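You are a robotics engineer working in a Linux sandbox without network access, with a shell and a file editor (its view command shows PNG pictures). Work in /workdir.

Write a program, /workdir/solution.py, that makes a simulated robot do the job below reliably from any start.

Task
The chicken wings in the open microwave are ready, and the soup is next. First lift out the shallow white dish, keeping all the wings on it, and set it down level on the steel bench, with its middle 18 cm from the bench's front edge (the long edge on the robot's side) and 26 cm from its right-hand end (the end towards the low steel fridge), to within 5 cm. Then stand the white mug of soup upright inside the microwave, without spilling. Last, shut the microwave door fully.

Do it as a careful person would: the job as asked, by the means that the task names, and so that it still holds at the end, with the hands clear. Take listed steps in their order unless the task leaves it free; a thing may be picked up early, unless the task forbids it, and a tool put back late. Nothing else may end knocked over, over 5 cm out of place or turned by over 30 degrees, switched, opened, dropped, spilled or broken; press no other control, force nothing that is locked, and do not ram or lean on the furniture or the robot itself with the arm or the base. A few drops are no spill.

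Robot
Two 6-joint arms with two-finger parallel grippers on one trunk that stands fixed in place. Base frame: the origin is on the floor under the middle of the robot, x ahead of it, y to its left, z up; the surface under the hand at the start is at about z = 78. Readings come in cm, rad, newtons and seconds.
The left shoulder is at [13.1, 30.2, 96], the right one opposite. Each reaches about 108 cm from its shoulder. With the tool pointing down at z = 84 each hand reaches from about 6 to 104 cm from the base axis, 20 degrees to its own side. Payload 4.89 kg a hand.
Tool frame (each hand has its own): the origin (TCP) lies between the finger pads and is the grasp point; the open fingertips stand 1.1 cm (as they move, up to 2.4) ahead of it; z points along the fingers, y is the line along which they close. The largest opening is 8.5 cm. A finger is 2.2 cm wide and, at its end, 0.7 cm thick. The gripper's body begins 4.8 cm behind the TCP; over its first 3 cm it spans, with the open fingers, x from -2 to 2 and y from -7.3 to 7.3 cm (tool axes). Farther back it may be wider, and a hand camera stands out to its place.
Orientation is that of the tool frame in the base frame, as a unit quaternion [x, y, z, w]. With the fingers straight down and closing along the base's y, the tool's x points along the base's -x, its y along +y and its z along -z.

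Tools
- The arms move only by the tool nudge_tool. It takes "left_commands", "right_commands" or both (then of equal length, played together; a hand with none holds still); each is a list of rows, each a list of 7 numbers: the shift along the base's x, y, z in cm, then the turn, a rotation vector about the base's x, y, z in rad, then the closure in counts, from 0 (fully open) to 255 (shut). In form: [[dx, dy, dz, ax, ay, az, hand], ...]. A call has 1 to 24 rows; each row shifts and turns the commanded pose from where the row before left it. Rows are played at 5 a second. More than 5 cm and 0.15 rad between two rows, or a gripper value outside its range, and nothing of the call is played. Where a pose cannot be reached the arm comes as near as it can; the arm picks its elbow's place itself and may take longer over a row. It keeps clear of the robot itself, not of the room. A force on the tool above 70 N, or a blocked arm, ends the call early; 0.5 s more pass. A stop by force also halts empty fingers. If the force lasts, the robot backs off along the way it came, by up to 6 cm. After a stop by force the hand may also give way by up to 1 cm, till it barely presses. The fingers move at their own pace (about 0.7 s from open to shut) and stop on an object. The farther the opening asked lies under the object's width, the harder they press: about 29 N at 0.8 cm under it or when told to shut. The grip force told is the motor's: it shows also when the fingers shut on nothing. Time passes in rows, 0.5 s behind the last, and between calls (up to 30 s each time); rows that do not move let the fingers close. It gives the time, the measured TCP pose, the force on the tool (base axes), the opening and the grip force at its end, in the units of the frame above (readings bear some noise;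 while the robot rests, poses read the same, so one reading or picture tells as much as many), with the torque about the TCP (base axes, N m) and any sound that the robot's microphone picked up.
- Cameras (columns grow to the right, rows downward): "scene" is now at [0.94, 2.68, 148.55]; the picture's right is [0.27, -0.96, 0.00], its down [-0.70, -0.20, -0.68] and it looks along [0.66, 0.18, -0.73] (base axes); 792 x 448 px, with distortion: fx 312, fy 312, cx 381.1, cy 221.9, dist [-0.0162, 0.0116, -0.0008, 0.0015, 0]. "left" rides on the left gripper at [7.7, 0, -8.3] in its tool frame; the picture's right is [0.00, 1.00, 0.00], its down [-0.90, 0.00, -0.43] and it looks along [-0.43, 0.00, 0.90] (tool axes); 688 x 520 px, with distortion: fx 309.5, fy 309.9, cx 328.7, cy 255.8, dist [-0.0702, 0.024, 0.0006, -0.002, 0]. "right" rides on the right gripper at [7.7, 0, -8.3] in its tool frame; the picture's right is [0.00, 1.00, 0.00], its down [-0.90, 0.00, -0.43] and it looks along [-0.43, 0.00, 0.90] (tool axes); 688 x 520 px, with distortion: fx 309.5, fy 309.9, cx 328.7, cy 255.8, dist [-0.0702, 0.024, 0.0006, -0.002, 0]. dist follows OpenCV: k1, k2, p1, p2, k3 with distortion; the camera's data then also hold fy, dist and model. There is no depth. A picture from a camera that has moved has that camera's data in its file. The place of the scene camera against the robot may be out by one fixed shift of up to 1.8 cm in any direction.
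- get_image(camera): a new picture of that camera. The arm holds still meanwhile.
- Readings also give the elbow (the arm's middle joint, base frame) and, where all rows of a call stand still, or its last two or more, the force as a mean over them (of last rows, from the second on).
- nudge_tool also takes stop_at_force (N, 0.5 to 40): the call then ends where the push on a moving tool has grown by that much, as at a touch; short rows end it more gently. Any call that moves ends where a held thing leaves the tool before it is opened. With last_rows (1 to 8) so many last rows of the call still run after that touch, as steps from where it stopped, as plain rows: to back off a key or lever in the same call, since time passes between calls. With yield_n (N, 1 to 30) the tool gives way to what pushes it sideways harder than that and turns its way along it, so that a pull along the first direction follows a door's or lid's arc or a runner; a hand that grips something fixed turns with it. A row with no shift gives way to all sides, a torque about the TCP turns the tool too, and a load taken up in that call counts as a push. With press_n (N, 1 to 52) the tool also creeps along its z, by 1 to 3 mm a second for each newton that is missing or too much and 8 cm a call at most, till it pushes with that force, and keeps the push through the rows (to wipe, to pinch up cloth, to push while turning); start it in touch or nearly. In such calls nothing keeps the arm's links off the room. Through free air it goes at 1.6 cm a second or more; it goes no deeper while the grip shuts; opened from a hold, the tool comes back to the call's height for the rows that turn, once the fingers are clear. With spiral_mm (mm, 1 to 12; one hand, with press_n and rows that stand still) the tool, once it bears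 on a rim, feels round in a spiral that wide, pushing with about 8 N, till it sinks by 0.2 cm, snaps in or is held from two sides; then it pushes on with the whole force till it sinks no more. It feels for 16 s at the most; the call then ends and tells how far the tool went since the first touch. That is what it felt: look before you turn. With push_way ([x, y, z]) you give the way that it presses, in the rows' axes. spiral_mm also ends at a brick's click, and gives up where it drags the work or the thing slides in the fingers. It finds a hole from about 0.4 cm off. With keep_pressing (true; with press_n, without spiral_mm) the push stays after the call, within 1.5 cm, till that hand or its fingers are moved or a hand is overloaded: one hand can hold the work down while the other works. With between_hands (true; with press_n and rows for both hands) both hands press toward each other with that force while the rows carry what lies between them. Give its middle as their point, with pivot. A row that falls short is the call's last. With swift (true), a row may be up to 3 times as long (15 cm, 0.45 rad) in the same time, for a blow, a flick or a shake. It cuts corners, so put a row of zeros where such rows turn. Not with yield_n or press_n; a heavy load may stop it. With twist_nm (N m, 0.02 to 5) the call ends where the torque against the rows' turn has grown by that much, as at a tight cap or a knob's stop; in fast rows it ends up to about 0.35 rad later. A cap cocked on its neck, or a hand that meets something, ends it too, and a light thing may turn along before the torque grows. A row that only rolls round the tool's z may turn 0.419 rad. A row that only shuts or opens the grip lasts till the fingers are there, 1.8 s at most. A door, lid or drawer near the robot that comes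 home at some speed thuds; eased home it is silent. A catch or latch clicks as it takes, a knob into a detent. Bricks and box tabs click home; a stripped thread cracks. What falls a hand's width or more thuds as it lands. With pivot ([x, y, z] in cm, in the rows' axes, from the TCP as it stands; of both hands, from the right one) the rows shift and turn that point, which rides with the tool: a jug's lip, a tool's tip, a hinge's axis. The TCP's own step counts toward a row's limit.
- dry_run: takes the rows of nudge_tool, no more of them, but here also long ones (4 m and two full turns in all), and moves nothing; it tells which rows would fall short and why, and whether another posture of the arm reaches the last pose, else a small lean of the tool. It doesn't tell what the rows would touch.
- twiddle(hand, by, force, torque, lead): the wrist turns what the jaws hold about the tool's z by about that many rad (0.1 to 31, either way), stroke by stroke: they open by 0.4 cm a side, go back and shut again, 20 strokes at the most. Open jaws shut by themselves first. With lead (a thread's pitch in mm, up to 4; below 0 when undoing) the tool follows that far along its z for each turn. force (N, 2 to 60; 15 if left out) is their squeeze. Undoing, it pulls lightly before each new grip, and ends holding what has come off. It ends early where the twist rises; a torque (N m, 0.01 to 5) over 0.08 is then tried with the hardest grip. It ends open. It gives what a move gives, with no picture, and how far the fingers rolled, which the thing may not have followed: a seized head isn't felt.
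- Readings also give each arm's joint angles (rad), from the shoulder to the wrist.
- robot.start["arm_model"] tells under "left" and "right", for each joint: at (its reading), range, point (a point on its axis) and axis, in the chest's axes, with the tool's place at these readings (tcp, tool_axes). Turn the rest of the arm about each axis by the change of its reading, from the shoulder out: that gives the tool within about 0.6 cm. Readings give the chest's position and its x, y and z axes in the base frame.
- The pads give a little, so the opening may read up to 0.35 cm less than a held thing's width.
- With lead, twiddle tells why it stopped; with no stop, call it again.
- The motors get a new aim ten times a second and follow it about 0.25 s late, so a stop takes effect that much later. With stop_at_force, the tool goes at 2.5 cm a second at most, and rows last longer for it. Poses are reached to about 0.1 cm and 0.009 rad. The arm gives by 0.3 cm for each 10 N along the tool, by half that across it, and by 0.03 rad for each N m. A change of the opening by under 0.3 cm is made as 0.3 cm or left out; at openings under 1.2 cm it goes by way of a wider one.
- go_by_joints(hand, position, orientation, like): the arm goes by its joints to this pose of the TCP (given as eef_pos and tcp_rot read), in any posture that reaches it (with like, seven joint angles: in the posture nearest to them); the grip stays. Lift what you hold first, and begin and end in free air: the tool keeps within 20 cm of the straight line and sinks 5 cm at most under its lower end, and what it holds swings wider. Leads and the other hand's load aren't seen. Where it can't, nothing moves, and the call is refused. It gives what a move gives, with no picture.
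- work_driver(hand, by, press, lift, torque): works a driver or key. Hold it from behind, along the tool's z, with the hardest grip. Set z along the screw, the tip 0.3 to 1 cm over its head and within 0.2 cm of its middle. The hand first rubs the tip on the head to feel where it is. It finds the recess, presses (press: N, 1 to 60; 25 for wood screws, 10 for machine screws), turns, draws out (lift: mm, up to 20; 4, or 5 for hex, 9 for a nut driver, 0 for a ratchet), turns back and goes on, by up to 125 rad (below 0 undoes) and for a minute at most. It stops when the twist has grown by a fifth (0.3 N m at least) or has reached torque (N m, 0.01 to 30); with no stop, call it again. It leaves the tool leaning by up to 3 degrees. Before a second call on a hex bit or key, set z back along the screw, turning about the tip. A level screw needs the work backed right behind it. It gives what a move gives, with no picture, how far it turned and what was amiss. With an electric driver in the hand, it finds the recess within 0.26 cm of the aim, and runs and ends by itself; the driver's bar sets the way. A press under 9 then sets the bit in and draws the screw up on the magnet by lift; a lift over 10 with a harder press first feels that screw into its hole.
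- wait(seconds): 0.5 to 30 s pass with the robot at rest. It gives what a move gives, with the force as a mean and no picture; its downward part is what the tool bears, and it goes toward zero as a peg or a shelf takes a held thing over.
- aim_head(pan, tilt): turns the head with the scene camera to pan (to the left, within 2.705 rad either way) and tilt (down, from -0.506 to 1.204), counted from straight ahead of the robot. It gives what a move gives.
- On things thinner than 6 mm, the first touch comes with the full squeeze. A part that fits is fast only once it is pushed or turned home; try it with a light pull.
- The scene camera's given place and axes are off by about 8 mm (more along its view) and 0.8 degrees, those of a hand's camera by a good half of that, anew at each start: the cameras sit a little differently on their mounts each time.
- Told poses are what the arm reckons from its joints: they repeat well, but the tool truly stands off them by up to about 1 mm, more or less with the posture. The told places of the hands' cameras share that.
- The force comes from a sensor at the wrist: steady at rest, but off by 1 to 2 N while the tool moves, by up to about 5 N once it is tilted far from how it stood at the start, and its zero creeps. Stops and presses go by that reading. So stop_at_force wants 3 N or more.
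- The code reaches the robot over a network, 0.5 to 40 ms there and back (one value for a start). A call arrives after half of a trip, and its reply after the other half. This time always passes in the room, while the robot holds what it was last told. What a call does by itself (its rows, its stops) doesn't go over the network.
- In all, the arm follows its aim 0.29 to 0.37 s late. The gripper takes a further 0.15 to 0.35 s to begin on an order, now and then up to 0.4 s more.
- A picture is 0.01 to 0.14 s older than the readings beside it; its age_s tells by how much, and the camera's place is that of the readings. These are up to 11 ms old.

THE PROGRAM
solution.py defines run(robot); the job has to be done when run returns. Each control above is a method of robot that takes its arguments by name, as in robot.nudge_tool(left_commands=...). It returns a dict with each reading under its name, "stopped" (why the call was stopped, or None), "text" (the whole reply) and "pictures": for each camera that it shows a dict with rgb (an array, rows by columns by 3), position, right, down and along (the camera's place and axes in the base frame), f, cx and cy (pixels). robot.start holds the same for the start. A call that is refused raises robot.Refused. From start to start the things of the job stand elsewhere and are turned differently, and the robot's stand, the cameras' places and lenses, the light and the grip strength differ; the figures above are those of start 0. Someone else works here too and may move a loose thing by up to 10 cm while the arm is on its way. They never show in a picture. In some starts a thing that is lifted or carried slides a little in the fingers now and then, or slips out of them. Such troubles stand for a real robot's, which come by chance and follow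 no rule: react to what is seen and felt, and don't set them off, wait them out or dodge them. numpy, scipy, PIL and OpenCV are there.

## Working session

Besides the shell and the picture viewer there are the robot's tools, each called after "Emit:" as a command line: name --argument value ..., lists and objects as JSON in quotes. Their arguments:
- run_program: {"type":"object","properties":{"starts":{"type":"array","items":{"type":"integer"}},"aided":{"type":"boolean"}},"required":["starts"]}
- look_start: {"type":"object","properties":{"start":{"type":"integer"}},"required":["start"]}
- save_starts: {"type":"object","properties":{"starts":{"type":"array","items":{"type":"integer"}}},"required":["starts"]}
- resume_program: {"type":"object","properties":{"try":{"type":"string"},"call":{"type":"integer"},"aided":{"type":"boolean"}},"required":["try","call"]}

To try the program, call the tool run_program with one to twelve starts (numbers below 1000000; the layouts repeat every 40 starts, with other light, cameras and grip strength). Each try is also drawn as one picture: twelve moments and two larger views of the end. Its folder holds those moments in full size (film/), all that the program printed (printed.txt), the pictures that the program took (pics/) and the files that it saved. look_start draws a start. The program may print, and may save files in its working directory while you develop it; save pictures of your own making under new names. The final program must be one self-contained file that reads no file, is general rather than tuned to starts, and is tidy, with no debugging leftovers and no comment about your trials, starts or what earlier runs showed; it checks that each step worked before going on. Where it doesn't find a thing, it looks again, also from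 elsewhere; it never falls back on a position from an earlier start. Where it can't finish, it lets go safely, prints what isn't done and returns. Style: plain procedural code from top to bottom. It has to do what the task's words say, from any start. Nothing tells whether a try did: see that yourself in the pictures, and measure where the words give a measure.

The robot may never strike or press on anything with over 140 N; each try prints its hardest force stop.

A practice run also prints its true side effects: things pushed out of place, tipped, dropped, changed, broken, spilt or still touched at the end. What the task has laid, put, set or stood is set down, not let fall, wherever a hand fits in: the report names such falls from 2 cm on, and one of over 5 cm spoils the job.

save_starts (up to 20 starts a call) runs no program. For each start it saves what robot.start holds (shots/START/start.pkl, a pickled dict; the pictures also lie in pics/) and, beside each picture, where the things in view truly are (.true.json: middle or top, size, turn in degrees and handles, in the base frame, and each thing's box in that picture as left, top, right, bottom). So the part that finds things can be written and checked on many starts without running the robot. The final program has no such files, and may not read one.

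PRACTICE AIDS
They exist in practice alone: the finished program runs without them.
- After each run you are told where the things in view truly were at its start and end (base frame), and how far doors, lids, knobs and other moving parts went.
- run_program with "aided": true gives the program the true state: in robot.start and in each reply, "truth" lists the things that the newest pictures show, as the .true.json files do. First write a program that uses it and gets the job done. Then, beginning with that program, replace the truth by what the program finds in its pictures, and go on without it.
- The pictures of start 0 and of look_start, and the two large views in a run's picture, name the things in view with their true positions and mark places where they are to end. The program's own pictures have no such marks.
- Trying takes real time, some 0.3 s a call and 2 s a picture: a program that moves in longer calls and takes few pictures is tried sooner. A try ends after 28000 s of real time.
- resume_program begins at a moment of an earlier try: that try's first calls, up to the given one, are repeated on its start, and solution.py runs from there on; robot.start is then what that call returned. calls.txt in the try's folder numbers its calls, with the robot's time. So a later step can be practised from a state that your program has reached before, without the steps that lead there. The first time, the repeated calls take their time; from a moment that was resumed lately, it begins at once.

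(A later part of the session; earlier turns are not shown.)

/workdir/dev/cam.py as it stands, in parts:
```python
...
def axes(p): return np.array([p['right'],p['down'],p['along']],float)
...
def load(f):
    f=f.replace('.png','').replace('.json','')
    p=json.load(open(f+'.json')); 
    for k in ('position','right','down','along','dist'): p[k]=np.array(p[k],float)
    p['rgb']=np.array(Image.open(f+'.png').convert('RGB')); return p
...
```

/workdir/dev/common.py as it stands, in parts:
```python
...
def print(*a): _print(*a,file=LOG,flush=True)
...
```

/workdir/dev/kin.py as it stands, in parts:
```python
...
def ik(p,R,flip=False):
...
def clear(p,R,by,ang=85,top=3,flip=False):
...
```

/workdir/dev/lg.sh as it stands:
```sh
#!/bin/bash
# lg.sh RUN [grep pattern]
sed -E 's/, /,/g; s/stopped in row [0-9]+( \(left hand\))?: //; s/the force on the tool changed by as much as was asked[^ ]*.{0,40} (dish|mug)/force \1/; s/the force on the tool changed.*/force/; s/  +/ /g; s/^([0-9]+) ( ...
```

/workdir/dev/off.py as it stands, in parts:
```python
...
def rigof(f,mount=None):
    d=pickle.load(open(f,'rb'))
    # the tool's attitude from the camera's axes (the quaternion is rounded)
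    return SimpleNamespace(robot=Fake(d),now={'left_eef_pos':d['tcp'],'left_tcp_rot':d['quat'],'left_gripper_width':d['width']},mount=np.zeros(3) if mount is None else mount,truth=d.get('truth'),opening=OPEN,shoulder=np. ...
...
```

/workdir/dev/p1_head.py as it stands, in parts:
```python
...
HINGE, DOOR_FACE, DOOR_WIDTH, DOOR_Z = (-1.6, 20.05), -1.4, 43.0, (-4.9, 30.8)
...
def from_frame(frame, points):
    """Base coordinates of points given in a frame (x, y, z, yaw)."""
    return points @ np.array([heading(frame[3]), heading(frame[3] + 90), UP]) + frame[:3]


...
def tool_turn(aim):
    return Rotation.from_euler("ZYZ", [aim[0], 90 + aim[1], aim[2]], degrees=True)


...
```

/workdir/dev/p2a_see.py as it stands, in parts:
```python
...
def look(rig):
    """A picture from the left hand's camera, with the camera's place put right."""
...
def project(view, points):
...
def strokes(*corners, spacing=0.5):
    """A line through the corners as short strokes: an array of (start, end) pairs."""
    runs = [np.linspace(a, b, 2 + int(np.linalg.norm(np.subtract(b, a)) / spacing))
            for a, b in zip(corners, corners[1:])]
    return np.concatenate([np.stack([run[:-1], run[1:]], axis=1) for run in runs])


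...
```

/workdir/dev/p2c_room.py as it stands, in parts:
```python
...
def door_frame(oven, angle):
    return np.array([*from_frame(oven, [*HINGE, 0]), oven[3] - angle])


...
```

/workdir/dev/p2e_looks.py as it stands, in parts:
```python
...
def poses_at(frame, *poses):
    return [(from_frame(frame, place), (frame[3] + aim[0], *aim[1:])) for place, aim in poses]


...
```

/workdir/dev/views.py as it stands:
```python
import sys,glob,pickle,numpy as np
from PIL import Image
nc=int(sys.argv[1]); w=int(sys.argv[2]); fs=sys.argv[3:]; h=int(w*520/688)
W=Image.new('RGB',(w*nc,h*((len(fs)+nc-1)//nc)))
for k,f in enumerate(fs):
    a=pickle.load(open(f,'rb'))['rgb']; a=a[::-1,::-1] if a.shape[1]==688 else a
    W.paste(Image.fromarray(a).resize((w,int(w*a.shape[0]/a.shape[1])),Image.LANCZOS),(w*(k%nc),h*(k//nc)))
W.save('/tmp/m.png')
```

```bash
cd /workdir; dev/lg.sh 019_start103 | sed -n '66,150p' | sed -E 's/dish\[[^ ]* //; s/ wt .*//' | cut -c1-170
```

```text
52 look_at_mug_from_above 132.7 p [33.65,25.54,103.99] F [0.3,-0.1,0.2] w 8.32 gf 0.1 mug[31.1,31.3,82.7]180/0
53 PIC 13 look_at_mug_from_a
 SEE find_mug_rim [33.12,31.21,78.09] err [0.12,-0.09,0.09] q [1.0,1.0]
 SEE find_handle 179.0 err -1.0 q [0.68,0.14]
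54 look_at_mug_from_above 138.2 p [33.35,28.4,98.99] F [0.2,0.1,0.3] w 8.32 gf 0.0 mug[31.1,31.3,82.7]180/0
55 look_at_mug_from_above 143.7 p [33.12,31.22,94.14] F [0.0,0.0,-0.1] w 8.32 gf 0.0 mug[31.1,31.3,82.7]180/0
56 PIC 14 look_at_mug_from_a
 SEE find_mug_rim [32.77,31.17,77.95] err [-0.23,-0.13,-0.05] q [1.0,1.0]
57 grasp_mug 144.9 p [32.76,31.15,90.94] F [0.0,-0.3,-0.1] w 8.32 gf 0.1 mug[31.1,31.3,82.7]180/0
58 feel:grasp_mug 148.2 p [32.81,31.16,84.41] F [-0.1,0.0,0.4] w 8.32 gf 0.1 mug[31.1,31.3,82.7]180/0
59 set_fingers:grasp_mug 150.1 p [32.81,31.17,84.44] F [-0.1,-0.1,0.6] w 7.88 gf 22.8 mug[31.1,31.2,82.7]180/0
60 carry_mug/grasp_mug 151.8 p [32.75,31.18,86.67] F [0.2,0.0,-4.8] w 7.88 gf 22.9 mug[31.0,31.2,85.0]180/1
61 carry_mug/stage_mug 155.7 p [36.68,27.71,86.71] F [-0.7,1.2,4.4] w 7.88 gf 23.0 mug[36.2,29.2,82.7]104/0
62 carry_mug/stage_mug 159.6 p [40.52,24.19,86.68] F [0.5,3.1,4.3] w 7.88 gf 22.7 mug[41.9,24.9,82.8]24/0
63 feel:stand_mug 160.7 p [40.53,24.19,86.66] F [-0.1,1.4,1.3] w 7.88 gf 22.6 STOP force mug[41.9,24.9,82.7]24/0
64 set_fingers:stand_mug 162.4 p [40.54,24.19,86.66] F [0.0,0.1,0.4] w 8.51 gf 0.0 mug[41.9,24.9,82.7]24/0
65 carry_mug 164.8 p [40.51,24.1,98.04] F [0.0,0.0,-0.2] w 8.51 gf 0.0 mug[41.9,24.9,82.7]24/0
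66 look_at_mug_from_above 169.5 p [39.8,18.13,104.04] F [-0.1,-0.1,0.0] w 8.51 gf 0.1 mug[41.9,24.9,82.7]24/0
67 PIC 15 look_at_mug_from_a
 SEE find_mug_rim [40.44,23.97,78.09] err [0.27,-0.16,0.09] q [1.0,1.0]
 SEE find_handle 24.0 err 0.0 q [0.71,0.15]
68 look_at_mug_from_above 174.9 p [40.41,23.96,94.09] F [-0.2,0.2,0.3] w 8.51 gf 0.2 mug[41.9,24.9,82.7]24/0
69 PIC 16 look_at_mug_from_a
 SEE find_mug_rim [40.21,24.31,77.95] err [0.05,0.18,-0.05] q [0.99,0.98]
70 grasp_mug 176.1 p [40.22,24.36,90.93] F [0.3,0.0,0.5] w 8.51 gf 0.0 mug[41.9,24.9,82.7]24/0
71 feel:grasp_mug 179.4 p [40.18,24.31,84.46] F [0.4,-0.2,0.0] w 8.51 gf 0.0 mug[41.9,24.9,82.7]24/0
72 set_fingers:grasp_mug 181.3 p [40.19,24.33,84.49] F [-0.1,0.1,2.9] w 7.7 gf 22.8 mug[41.8,25.1,82.7]24/0
73 carry_mug/grasp_mug 183.0 p [40.21,24.29,86.62] F [0.1,-0.3,-5.1] w 7.7 gf 22.9 mug[41.9,25.1,84.9]24/1
74 carry_mug/stage_mug 184.1 p [40.61,24.19,86.62] F [0.1,0.2,-4.9] w 7.7 gf 22.6 mug[42.3,24.7,84.9]17/0
75 carry_mug/stage_mug 186.4 p [50.97,24.28,86.57] F [-0.1,0.2,-5.0] w 7.7 gf 22.8 mug[52.7,24.8,84.8]17/0
76 carry_mug/stage_mug 188.7 p [61.51,24.32,86.66] F [-0.1,-0.3,-4.9] w 7.7 gf 22.2 mug[63.2,24.9,84.9]18/0
77 carry_mug/stage_mug 191.0 p [71.91,24.55,86.61] F [0.0,0.0,-4.9] w 7.7 gf 22.2 mug[73.6,25.1,84.9]17/0
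78 feel:stand_mug 193.6 p [71.94,24.57,84.5] F [-0.4,0.3,-1.6] w 7.7 gf 22.6 STOP force mug[73.7,25.1,82.8]17/0
79 set_fingers:stand_mug 195.5 p [71.93,24.57,84.5] F [0.1,0.0,0.2] w 8.51 gf 0.1 mug[73.7,25.1,82.7]17/0
80 stage_mug 198.4 p [71.9,24.55,97.96] F [0.0,0.0,-0.2] w 8.51 gf 0.1 mug[73.7,25.1,82.7]17/0
81 put_mug_in 200.3 p [71.85,24.57,97.0] F [0.9,-1.3,0.8] w 8.51 gf 0.1 mug[73.7,25.1,82.7]17/0
82 PIC 17 put_mug_in
 SEE find_mug_rim [71.9,24.77,77.97] err [0.02,0.22,-0.03] q [1.0,0.99]
83 grasp_mug 202.5 p [71.62,24.67,91.24] F [1.0,-2.1,1.6] w 8.51 gf 0.1 mug[73.7,25.1,82.7]17/0
84 feel:grasp_mug 205.8 p [71.61,24.7,84.8] F [0.9,-2.3,1.7] w 8.51 gf 0.1 mug[73.7,25.1,82.7]17/0
85 set_fingers:grasp_mug 207.7 p [71.64,24.61,84.81] F [1.3,-2.3,1.7] w 7.7 gf 22.7 mug[73.7,25.3,82.7]18/0
86 carry_mug/grasp_mug 209.3 p [71.6,24.71,87.07] F [0.8,-2.1,1.7] w 7.84 gf 10.4 mug[73.7,25.4,82.7]20/0
87 feel:stand_mug 210.5 p [71.61,24.71,87.08] F [1.4,-2.4,-1.2] w 7.81 gf 22.5 STOP force mug[73.7,25.4,82.8]20/0
88 set_fingers:stand_mug 212.4 p [71.61,24.71,87.08] F [1.2,-2.5,1.3] w 8.51 gf 0.0 mug[73.7,25.4,82.7]20/0
89 carry_mug 214.9 p [71.6,24.71,97.95] F [0.9,-2.3,1.2] w 8.51 gf 0.0 mug[73.7,25.4,82.7]20/0
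90 look_for 218.8 p [36.68,15.18,118.43] F [0.1,-0.2,-0.4] w 8.51 gf 0.0 mug[73.7,25.4,82.7]20/0
91 PIC 18 mug
 SEE find_mug_rim [72.27,25.5,77.8] err [0.35,0.75,-0.2] q [1.0,1.0]
92 look_at_mug_from_above 223.2 p [72.0,19.54,104.0] F [-0.2,-0.4,-0.3] w 8.51 gf 0.1 mug[73.7,25.4,82.7]20/0
93 PIC 19 look_at_mug_from_a
 SEE find_mug_rim [72.17,24.68,78.09] err [0.26,-0.07,0.09] q [0.99,1.0]
 SEE find_handle 20.0 err 0.0 q [0.38,0.13]
94 look_at_mug_from_above 228.4 p [72.15,24.63,94.07] F [0.2,0.4,0.1] w 8.51 gf 0.0 mug[73.7,25.4,82.7]20/0
95 PIC 20 look_at_mug_from_a
 SEE find_mug_rim [71.9,24.94,77.94] err [-0.01,0.18,-0.06] q [1.0,0.91]
96 grasp_mug 229.5 p [71.89,24.93,90.97] F [0.2,0.3,-0.1] w 8.51 gf 0.1 mug[73.7,25.4,82.7]20/0
97 feel:grasp_mug 233.0 p [71.93,24.94,84.39] F [-0.4,-0.3,-0.3] w 8.51 gf 0.1 mug[73.7,25.4,82.7]20/0
98 set_fingers:grasp_mug 234.9 p [71.93,24.95,84.43] F [0.6,-1.8,2.6] w 7.7 gf 22.1 mug[73.6,25.5,82.7]20/0
99 carry_mug/grasp_mug 236.6 p [71.88,24.99,86.65] F [0.2,-0.1,-4.8] w 7.7 gf 23.1 mug[73.6,25.6,84.9]20/0
100 carry_mug/stage_mug 237.7 p [71.94,24.48,86.6] F [0.2,0.2,-4.9] w 7.7 gf 22.3 mug[73.6,25.0,84.9]17/1
101 carry_mug/stage_mug 238.8 p [71.84,24.47,86.65] F [0.1,-0.1,-5.1] w 7.7 gf 22.8 mug[73.5,25.0,85.0]17/0
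102 feel:stand_mug 241.5 p [71.89,24.47,84.45] F [-0.2,-0.3,-2.2] w 7.7 gf 22.2 STOP force mug[73.6,25.0,82.7]17/0
103 set_fingers:stand_mug 243.4 p [71.88,24.47,84.45] F [0.0,0.0,-0.3] w 8.51 gf 0.1 mug[73.6,25.0,82.7]17/0
104 stage_mug 246.3 p [71.8,24.44,97.97] F [-0.1,-0.1,-0.3] w 8.51 gf 0.1 mug[73.6,25.0,82.7]17/0
105 put_mug_in 248.2 p [71.91,24.48,97.05] F [0.5,-1.1,1.0] w 8.51 gf 0.0 mug[73.6,25.0,82.7]17/0
106 PIC 21 put_mug_in
 SEE find_mug_rim [71.82,24.65,77.98] err [0.03,0.2,-0.02] q [1.0,0.99]
107 grasp_mug 250.2 p [71.53,24.63,91.29] F [0.7,-2.1,1.1] w 8.51 gf 0.1 mug[73.6,25.0,82.7]17/0
108 feel:grasp_mug 253.7 p [71.52,24.43,84.69] F [1.1,-2.3,1.7] w 8.51 gf 0.1 mug[73.6,25.0,82.7]17/0
109 set_fingers:grasp_mug 255.6 p [71.56,24.42,84.7] F [0.7,-2.6,1.5] w 7.7 gf 22.6 mug[73.6,25.1,82.7]17/0
110 carry_mug/grasp_mug 257.3 p [71.54,24.59,86.97] F [0.9,-2.0,-3.5] w 7.7 gf 23.1 mug[73.6,25.2,85.0]17/0
111 put_mug_in 260.4 p [80.6,26.27,104.74] F [0.7,-2.4,-3.8] w 7.7 gf 23.1 mug[82.7,26.9,102.8]17/0
112 put_mug_in 264.4 p [108.03,32.35,104.71] F [0.7,-2.3,-3.5] w 7.73 gf 23.1 mug[110.0,33.0,102.0]18/1
113 feel:stand_mug 267.1 p [108.07,32.35,102.71] F [1.5,-2.2,-0.3] w 7.73 gf 22.5 STOP force mug[110.0,33.0,100.1]18/0
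114 set_fingers:stand_mug 268.9 p [108.07,32.35,102.72] F [1.2,-2.4,1.5] w 8.51 gf 0.0 mug[110.0,33.0,100.1]18/0
115 put_mug_in 272.0 p [99.49,29.62,102.72] F [1.1,-2.3,1.3] w 8.51 gf 0.1 mug[110.0,33.0,100.1]18/0
116 put_mug_in 274.1 p [84.54,26.62,113.45] F [1.1,-2.2,1.2] w 8.51 gf 0.1 mug[110.0,33.0,100.1]18/0
117 look_for 279.4 p [86.58,28.66,110.47] F [0.8,-1.4,1.0] w 8.51 gf 0.0 mug[110.0,33.0,100.1]18/0
118 PIC 22 mug_upright_in_mic
 SEE find_mug_rim [107.89,32.44,95.66] err [-0.3,0.02,0.26] q [0.99,0.98]
119 look_for 283.0 p [71.54,24.53,111.98] F [0.8,-2.1,1.5] w 8.51 gf 0.0 mug[110.0,33.0,100.1]18/0
120 look_for 286.1 p [58.19,20.78,113.25] F [1.3,-1.9,1.8] w 8.51 gf 0.0 mug[110.0,33.0,100.1]18/0
```

```bash
cd /workdir; cat dev/kin.py; grep -h "find_door_angle" runs/01[89]_*/log.txt; for r in 019_start100 019_start101 019_start103; do tail -3 runs/$r/log.txt | cut -c1-100; done
```

```text
import numpy as np
from scipy.spatial.transform import Rotation as Rot
from base import aim
BASE=np.array([6,42,96.])
LIM=np.array([[-2.967,2.967],[-1.658,1.954],[0.035,2.862],[-1.152,4.765],[-2.967,2.967],[-3.054,3.054]])
def ik(p,R,flip=False):
    M=R.as_matrix(); z=M[:,2]; W=np.array(p,float)-24.2*z; d=W-BASE; r=np.hypot(*d[:2])
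    if r<13.5: return None
    psi=np.arctan2(d[1],d[0])+np.arcsin(13.4/r)
    u=np.array([np.cos(psi),np.sin(psi),0]); v=np.array([-u[1],u[0],0]); k=np.array([0,0,1.])
    a=np.cross(z,v); a/=np.linalg.norm(a)   # wrist-2 link direction
    q6=np.arccos(-z@v)
    if flip: a=-a; q6=-q6
    w2=W-10*a; w1=w2+12.7*v; s=(w1-BASE)@u; h=(w1-BASE)@k; D=np.hypot(s,h)
    c=(D*D-42.5**2-39.2**2)/(2*42.5*39.2)
    if abs(c)>1: return None
    q4=np.arccos(c); q2=np.arctan2(s,h)-np.arctan2(39.2*np.sin(q4),42.5+39.2*np.cos(q4))
    phi=np.arctan2(-a@k,a@u); q5=(q2+q4-phi+1.3)%(2*np.pi)-1.3
    q7=-np.arctan2(np.cross(-a,M[:,0])@z,-a@M[:,0])
    E=BASE+42.5*(np.sin(q2)*u+np.cos(q2)*k)
    caps=[('upper',BASE-13.8*v,E-13.8*v,5.5),('elbow',E-14*v,E+0*v,6),('fore',E-.7*v,w1,4.0),('w1',w1+3.2*v,w2,4.3),
          ('w2',w2-1.5*a,W,4.2),('w3',W-2*z,W+10*z,4.2),('body',W+10*z,np.array(p)-9*z,4.3),
          ('link',np.array(p)-6.3*z+5.5*M[:,1],np.array(p)-6.3*z-5.5*M[:,1],1.5),
          ('cam',np.array(p)-9*z+7.9*M[:,0]+1.5*M[:,1],np.array(p)-9*z+7.9*M[:,0]-1.5*M[:,1],2.3)]
    return np.array([-psi,q2,q4,q5,q6,q7]),caps
def boxd(P,lo,hi):
    return np.linalg.norm(np.maximum(np.maximum(np.array(lo)-P,P-np.array(hi)),0),axis=1)
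def world(by,ang=85):
    a=np.radians(ang); e=np.array([-np.sin(a),-np.cos(a),0]); n=np.array([-np.cos(a),np.sin(a),0]); H=np.array([97.1,by+11.1,0])
    loc=lambda P:np.c_[(P-H)@e,(P-H)@n,P[:,2]]
    return {'door':lambda P:boxd(loc(P),[-1,-1.5,90.3],[44,1.5,126]),
     'hooks':lambda P:boxd(loc(P),[39,-4,101],[42,0,112]),
     'handle':lambda P:boxd(loc(P),[39,0,95],[41.5,7,118]),
     'bench':lambda P:boxd(P,[24.5,by-64,60],[94.5,by+64,78]),
     'top':lambda P:boxd(P,[98.7,by-44,117],[150,by+12,126]),
     'floor':lambda P:boxd(P,[98.7,by-44,88],[150,by+12,95.3]),
     'shelf':lambda P:boxd(P,[94,by-46,84],[150,by+16,88]),
     'panel':lambda P:boxd(P,[95.7,by-44,88],[150,by-33,126]),
     'rwall':lambda P:boxd(P,[98.7,by-44,88],[150,by-28.2,126]),
     'jug':lambda P:boxd(P,[64,by+24,78],[84,by+40,96]),
     'spray':lambda P:boxd(P,[78,by+28,78],[94,by+48,108]),
     'tub':lambda P:boxd(P,[52,by+31,78],[66,by+46,92]),
     'table':lambda P:boxd(P,[-30,-70,70],[15,70,79.8]),
     'base':lambda P:np.linalg.norm(P-np.c_[np.full(len(P),6),np.full(len(P),42),np.clip(P[:,2],60,97)],axis=1)-6.5}
def clear(p,R,by,ang=85,top=3,flip=False):
    s=ik(p,R,flip)
    if s is None: return None
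    q,caps=s; out=[]
    for n,a,b,r in caps:
        P=np.linspace(a,b,25)
        for m,f in world(by,ang).items():
            if m=='base' and n in('upper','elbow'): continue
            out.append((round(float(f(P).min()-r),1),n,m))
        if n in ('w2','w3','body','link','cam','w1'):
            U=np.linspace(caps[0][1],caps[0][2],30); out.append((round(float(np.linalg.norm(P[:,None]-U,axis=2).min()-r-5.5),1),n,'upper'))
    return np.round(q,2),sorted(out)[:top]
def dirv(az): return np.array([np.cos(np.radians(az)),np.sin(np.radians(az)),0])
   SEE find_door_angle 84.5 q [0.82]
   SEE find_door_angle 84.0 q [0.72]
   SEE find_door_angle 84.0 q [0.8]
   SEE find_door_angle 84.5 q [0.82]
   SEE find_door_angle 83.0 q [0.49]
   SEE find_door_angle 84.5 q [0.74]
   SEE find_door_angle 84.0 q [0.8]
   SEE find_door_angle 84.0 q [0.84]
   SEE find_door_angle 84.5 q [0.82]
84 PIC 17 door
   SEE find_door_angle 84.0 q [0.8]
85 move/shut_door 200.5 p [57.19, 20.83, 113.51] F [-0.1, -3.3, -4.0] w 0.0 gf 16.6   dish[40.5, 5.1
   SEE find_mug_rim [108.32, 31.28, 95.09] err [0.04, -0.06, -0.31] q [0.99, 0.89]
81 move/look_for 194.4 p [71.55, 24.11, 111.88] F [0.2, 3.7, -1.6] w 8.53 gf 0.1   dish[41.2, 4.7, 7
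82 move/look_for 197.7 p [57.66, 20.54, 113.26] F [-0.8, 3.8, -1.7] w 8.53 gf 0.0   dish[41.2, 4.7, 
   SEE find_mug_rim [107.89, 32.44, 95.66] err [-0.3, 0.02, 0.26] q [0.99, 0.98]
119 move/look_for 283.0 p [71.54, 24.53, 111.98] F [0.8, -2.1, 1.5] w 8.51 gf 0.0   dish[41.0, 6.4, 
120 move/look_for 286.1 p [58.19, 20.78, 113.25] F [1.3, -1.9, 1.8] w 8.51 gf 0.0   dish[41.0, 6.4, 
```

```bash
cd /workdir; cat > /tmp/t24.py <<'E'
import sys; sys.path.insert(0,'/workdir/dev')
exec(open('/workdir/dev/off.py').read())
import kin
for by in (38,43,53,63):
    oven=np.array([98.7,by-8.95,95.3,0])
    for p,a in poses_at(oven,([-42,-14,18],(38,20,0)),([-42,-14,18],(30,15,0)),([-42,-14,19],(10,12,0)),([-46,-20,24],(30,25,0)),([-48,-8,40],(0,60,0)),([-14,-8,18],(17,30,0)),([-46, -18, 22], (12, 5, 0))):
        print(by,p,a,kin.clear(p,tool_turn(a),by,top=2))
E
python3 /tmp/t24.py; tail -5 runs/019_start100/calls.txt; tail -4 runs/019_start100/log.txt | cut -c1-150; tail -4 runs/019_start106/log.txt | cut -c1-150
```

```text
38 [ 56.7   15.05 113.3 ] (np.float64(38.0), 20, 0) (array([0.64, 0.24, 1.92, 2.79, 2.7 , 0.89]), [(10.7, 'upper', 'table'), (22.6, 'w1', 'hooks')])
38 [ 56.7   15.05 113.3 ] (np.float64(30.0), 15, 0) (array([0.63, 0.29, 1.99, 3.27, 2.65, 0.53]), [(10.7, 'upper', 'table'), (21.9, 'w1', 'hooks')])
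38 [ 56.7   15.05 114.3 ] (np.float64(10.0), 12, 0) (array([0.52, 0.21, 2.15, 3.66, 2.25, 0.17]), [(10.7, 'upper', 'table'), (18.4, 'w1', 'hooks')])
38 [ 52.7    9.05 119.3 ] (np.float64(30.0), 25, 0) (array([0.75, 0.12, 1.82, 2.5 , 2.62, 0.94]), [(10.7, 'upper', 'table'), (27.2, 'w2', 'upper')])
38 [ 50.7   21.05 135.3 ] (np.float64(0.0), 60, 0) (array([ 0.22, -0.21,  1.42,  1.72,  1.68,  0.19]), [(10.7, 'upper', 'table'), (21.9, 'link', 'door')])
38 [ 84.7   21.05 113.3 ] (np.float64(17.0), 30, 0) (array([0.22, 0.53, 1.44, 2.96, 2.02, 0.28]), [(7.7, 'w1', 'hooks'), (8.6, 'w1', 'door')])
38 [ 52.7   11.05 117.3 ] (np.float64(12.0), 5, 0) (array([0.68, 0.27, 2.08, 3.78, 2.46, 0.11]), [(10.7, 'upper', 'table'), (22.0, 'w3', 'upper')])
43 [ 56.7   20.05 113.3 ] (np.float64(38.0), 20, 0) (array([0.55, 0.19, 2.01, 2.96, 2.65, 0.74]), [(10.7, 'upper', 'table'), (23.2, 'w1', 'hooks')])
43 [ 56.7   20.05 113.3 ] (np.float64(30.0), 15, 0) (array([0.54, 0.23, 2.08, 3.39, 2.57, 0.43]), [(10.7, 'upper', 'table'), (22.4, 'w1', 'hooks')])
43 [ 56.7   20.05 114.3 ] (np.float64(10.0), 12, 0) (array([0.4 , 0.14, 2.24, 3.71, 2.13, 0.13]), [(10.7, 'upper', 'table'), (19.3, 'w1', 'door')])
43 [ 52.7   14.05 119.3 ] (np.float64(30.0), 25, 0) (array([0.67, 0.04, 1.92, 2.64, 2.57, 0.81]), [(10.7, 'upper', 'table'), (26.0, 'w2', 'upper')])
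43 [ 50.7   26.05 135.3 ] (np.float64(0.0), 60, 0) (array([ 0.08, -0.27,  1.47,  1.72,  1.61,  0.07]), [(10.7, 'upper', 'table'), (21.1, 'upper', 'bench')])
43 [ 84.7   26.05 113.3 ] (np.float64(17.0), 30, 0) (array([0.14, 0.5 , 1.51, 3.  , 1.95, 0.23]), [(7.5, 'w1', 'hooks'), (8.7, 'w1', 'door')])
43 [ 52.7   16.05 117.3 ] (np.float64(12.0), 5, 0) (array([0.58, 0.19, 2.19, 3.82, 2.35, 0.09]), [(10.7, 'upper', 'table'), (20.2, 'w3', 'upper')])
53 [ 56.7   30.05 113.3 ] (np.float64(38.0), 20, 0) (array([0.34, 0.09, 2.17, 3.24, 2.49, 0.5 ]), [(10.7, 'upper', 'table'), (21.9, 'w2', 'upper')])
53 [ 56.7   30.05 113.3 ] (np.float64(30.0), 15, 0) (array([0.31, 0.12, 2.25, 3.56, 2.36, 0.28]), [(10.7, 'upper', 'table'), (20.5, 'w2', 'upper')])
53 [ 56.7   30.05 114.3 ] (np.float64(10.0), 12, 0) (array([0.09, 0.  , 2.4 , 3.75, 1.83, 0.06]), [(10.7, 'upper', 'table'), (16.6, 'w2', 'upper')])
53 [ 52.7   24.05 119.3 ] (np.float64(30.0), 25, 0) (array([ 0.47, -0.1 ,  2.1 ,  2.87,  2.43,  0.57]), [(10.7, 'upper', 'table'), (23.0, 'w2', 'upper')])
53 [ 50.7   36.05 135.3 ] (np.float64(0.0), 60, 0) (array([-0.24, -0.35,  1.51,  1.68,  1.45, -0.21]), [(10.7, 'upper', 'table'), (18.1, 'upper', 'bench')])
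53 [ 84.7   36.05 113.3 ] (np.float64(17.0), 30, 0) (array([-0.02,  0.44,  1.59,  3.07,  1.81,  0.14]), [(7.7, 'w1', 'hooks'), (9.2, 'w1', 'door')])
53 [ 52.7   26.05 117.3 ] (np.float64(12.0), 5, 0) (array([0.29, 0.02, 2.38, 3.88, 2.07, 0.05]), [(10.7, 'upper', 'table'), (16.3, 'w3', 'upper')])
63 [ 56.7   40.05 113.3 ] (np.float64(38.0), 20, 0) (array([0.08, 0.  , 2.29, 3.41, 2.26, 0.3 ]), [(10.7, 'upper', 'table'), (19.1, 'w2', 'upper')])
63 [ 56.7   40.05 113.3 ] (np.float64(30.0), 15, 0) (array([0.01, 0.02, 2.37, 3.65, 2.08, 0.15]), [(10.7, 'upper', 'table'), (17.3, 'w2', 'upper')])
63 [ 56.7   40.05 114.3 ] (np.float64(10.0), 12, 0) (array([-0.28, -0.1 ,  2.49,  3.75,  1.47, -0.02]), [(10.7, 'upper', 'table'), (13.6, 'w2', 'upper')])
63 [ 52.7   34.05 119.3 ] (np.float64(30.0), 25, 0) (array([ 0.19, -0.24,  2.24,  3.02,  2.2 ,  0.35]), [(10.7, 'upper', 'table'), (20.0, 'w2', 'upper')])
63 [ 50.7   46.05 135.3 ] (np.float64(0.0), 60, 0) (array([-0.54, -0.35,  1.51,  1.61,  1.31, -0.48]), [(10.7, 'upper', 'table'), (15.8, 'upper', 'bench')])
63 [ 84.7   46.05 113.3 ] (np.float64(17.0), 30, 0) (array([-0.19,  0.42,  1.63,  3.09,  1.66,  0.05]), [(8.6, 'w1', 'hooks'), (10.2, 'w1', 'door')])
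63 [ 52.7   36.05 117.3 ] (np.float64(12.0), 5, 0) (array([-0.11, -0.14,  2.53,  3.87,  1.67,  0.01]), [(10.7, 'upper', 'table'), (12.5, 'w2', 'upper')])
81 192.1 s get_image
82 195.6 s nudge_tool
83 198.8 s nudge_tool
84 198.9 s get_image
85 200.5 s nudge_tool
83 move/look_for 198.8 p [57.17, 20.83, 113.42] F [0.0, -3.8, -3.8] w 8.51 gf 0.0   dish[40.5, 5.1, 79.4]-90/0 mug[110.1, 32.3, 100.1]16/0 wt [0, 0]
84 PIC 17 door
   SEE find_door_angle 84.0 q [0.8]
85 move/shut_door 200.5 p [57.19, 20.83, 113.51] F [-0.1, -3.3, -4.0] w 0.0 gf 16.6   dish[40.5, 5.1, 79.4]-90/0 mug[110.1, 32.3, 100.1]16/0 wt [0, 0]
81 PIC 16 mug_upright_in_mic
   SEE find_mug_rim [108.18, 32.09, 95.31] err [-0.09, 0.02, -0.09] q [0.96, 0.94]
82 move/look_for 204.4 p [71.47, 24.19, 111.59] F [1.1, 2.3, 0.6] w 8.52 gf 0.2   dish[41.8, 5.4, 79.4]-91/0 mug[110.1, 32.6, 100.1]16/0 wt []
83 move/look_for 207.5 p [58.09, 20.47, 113.04] F [1.2, 2.9, -0.2] w 8.52 gf 0.1   dish[41.8, 5.4, 79.4]-91/0 mug[110.1, 32.6, 100.1]16/0 wt [0, 0]
```

```bash
cd /workdir; cat > /tmp/t25.py <<'E'
import sys; sys.path.insert(0,'/workdir/dev')
exec(open('/workdir/dev/off.py').read())
import kin,itertools
d=pickle.load(open(glob.glob('/workdir/runs/019_start100/17_door.pkl')[0],'rb')); v=look(rigof(glob.glob('/workdir/runs/019_start100/17_door.pkl')[0]))
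R0=Rotation.from_quat(d['quat']); cam=R0.inv().apply(v.position-d['tcp']); ax=R0.inv().apply(v.axes)
(low, high), x, end = DOOR_Z, DOOR_FACE, -DOOR_WIDTH
face = strokes((x, -8, low), (x, end, low), (x, end, high), (x, -8, high)).mean(1)
out=[]
for X,Y,Z,az,pt in itertools.product((-50,-46,-42,-38,-34),(-20,-14,-8,-2,4),(14,20,26),(15,20,25,30,35),(12,20,30)):
    q=[];c=[]
    for by in (38,63):
        oven=np.array([98.7,by-8.95,95.3,0]); p=from_frame(oven,[X,Y,Z]); R=tool_turn((az,pt,0))
        s=kin.ik(p,R); q.append(s[0][4])
    if q[0]>2.42: continue
    v.position=p+R.apply(cam); v.axes=R.apply(ax); P=from_frame(door_frame(oven,85),face); u=project(v,P)
    z=((P-v.position)@v.axes.T); vis=(u[:,0]>5)&(u[:,0]<683)&(u[:,1]>5)&(u[:,1]<515)&(z[:,2]>0.5*np.linalg.norm(z,axis=1))
    vis&=~((u[:,1]>300)&(abs(abs(u[:,0]-329)-200)<100))
    out.append((round(vis.mean(),2),X,Y,Z,az,pt,round(q[0],2)))
for o in sorted(out)[::-1][:12]: print(o)
E
python3 /tmp/t25.py;  python3 dev/views.py 3 460 runs/019_start100/17_door.pkl runs/019_start100/03_*.pkl runs/018_start3/*door.pkl
```

```text
(np.float64(0.88), -50, 4, 20, 35, 30, np.float64(2.3))
(np.float64(0.86), -50, 4, 20, 30, 30, np.float64(2.2))
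(np.float64(0.84), -50, 4, 26, 35, 30, np.float64(2.3))
(np.float64(0.84), -50, 4, 14, 30, 20, np.float64(2.31))
(np.float64(0.83), -50, 4, 20, 25, 30, np.float64(2.09))
(np.float64(0.81), -50, 4, 14, 25, 20, np.float64(2.18))
(np.float64(0.81), -50, -2, 26, 30, 30, np.float64(2.34))
(np.float64(0.81), -50, -2, 20, 30, 30, np.float64(2.34))
(np.float64(0.8), -46, 4, 20, 35, 30, np.float64(2.28))
(np.float64(0.8), -50, 4, 26, 30, 30, np.float64(2.2))
(np.float64(0.8), -50, 4, 14, 35, 30, np.float64(2.3))
(np.float64(0.79), -42, -8, 20, 30, 30, np.float64(2.38))
```

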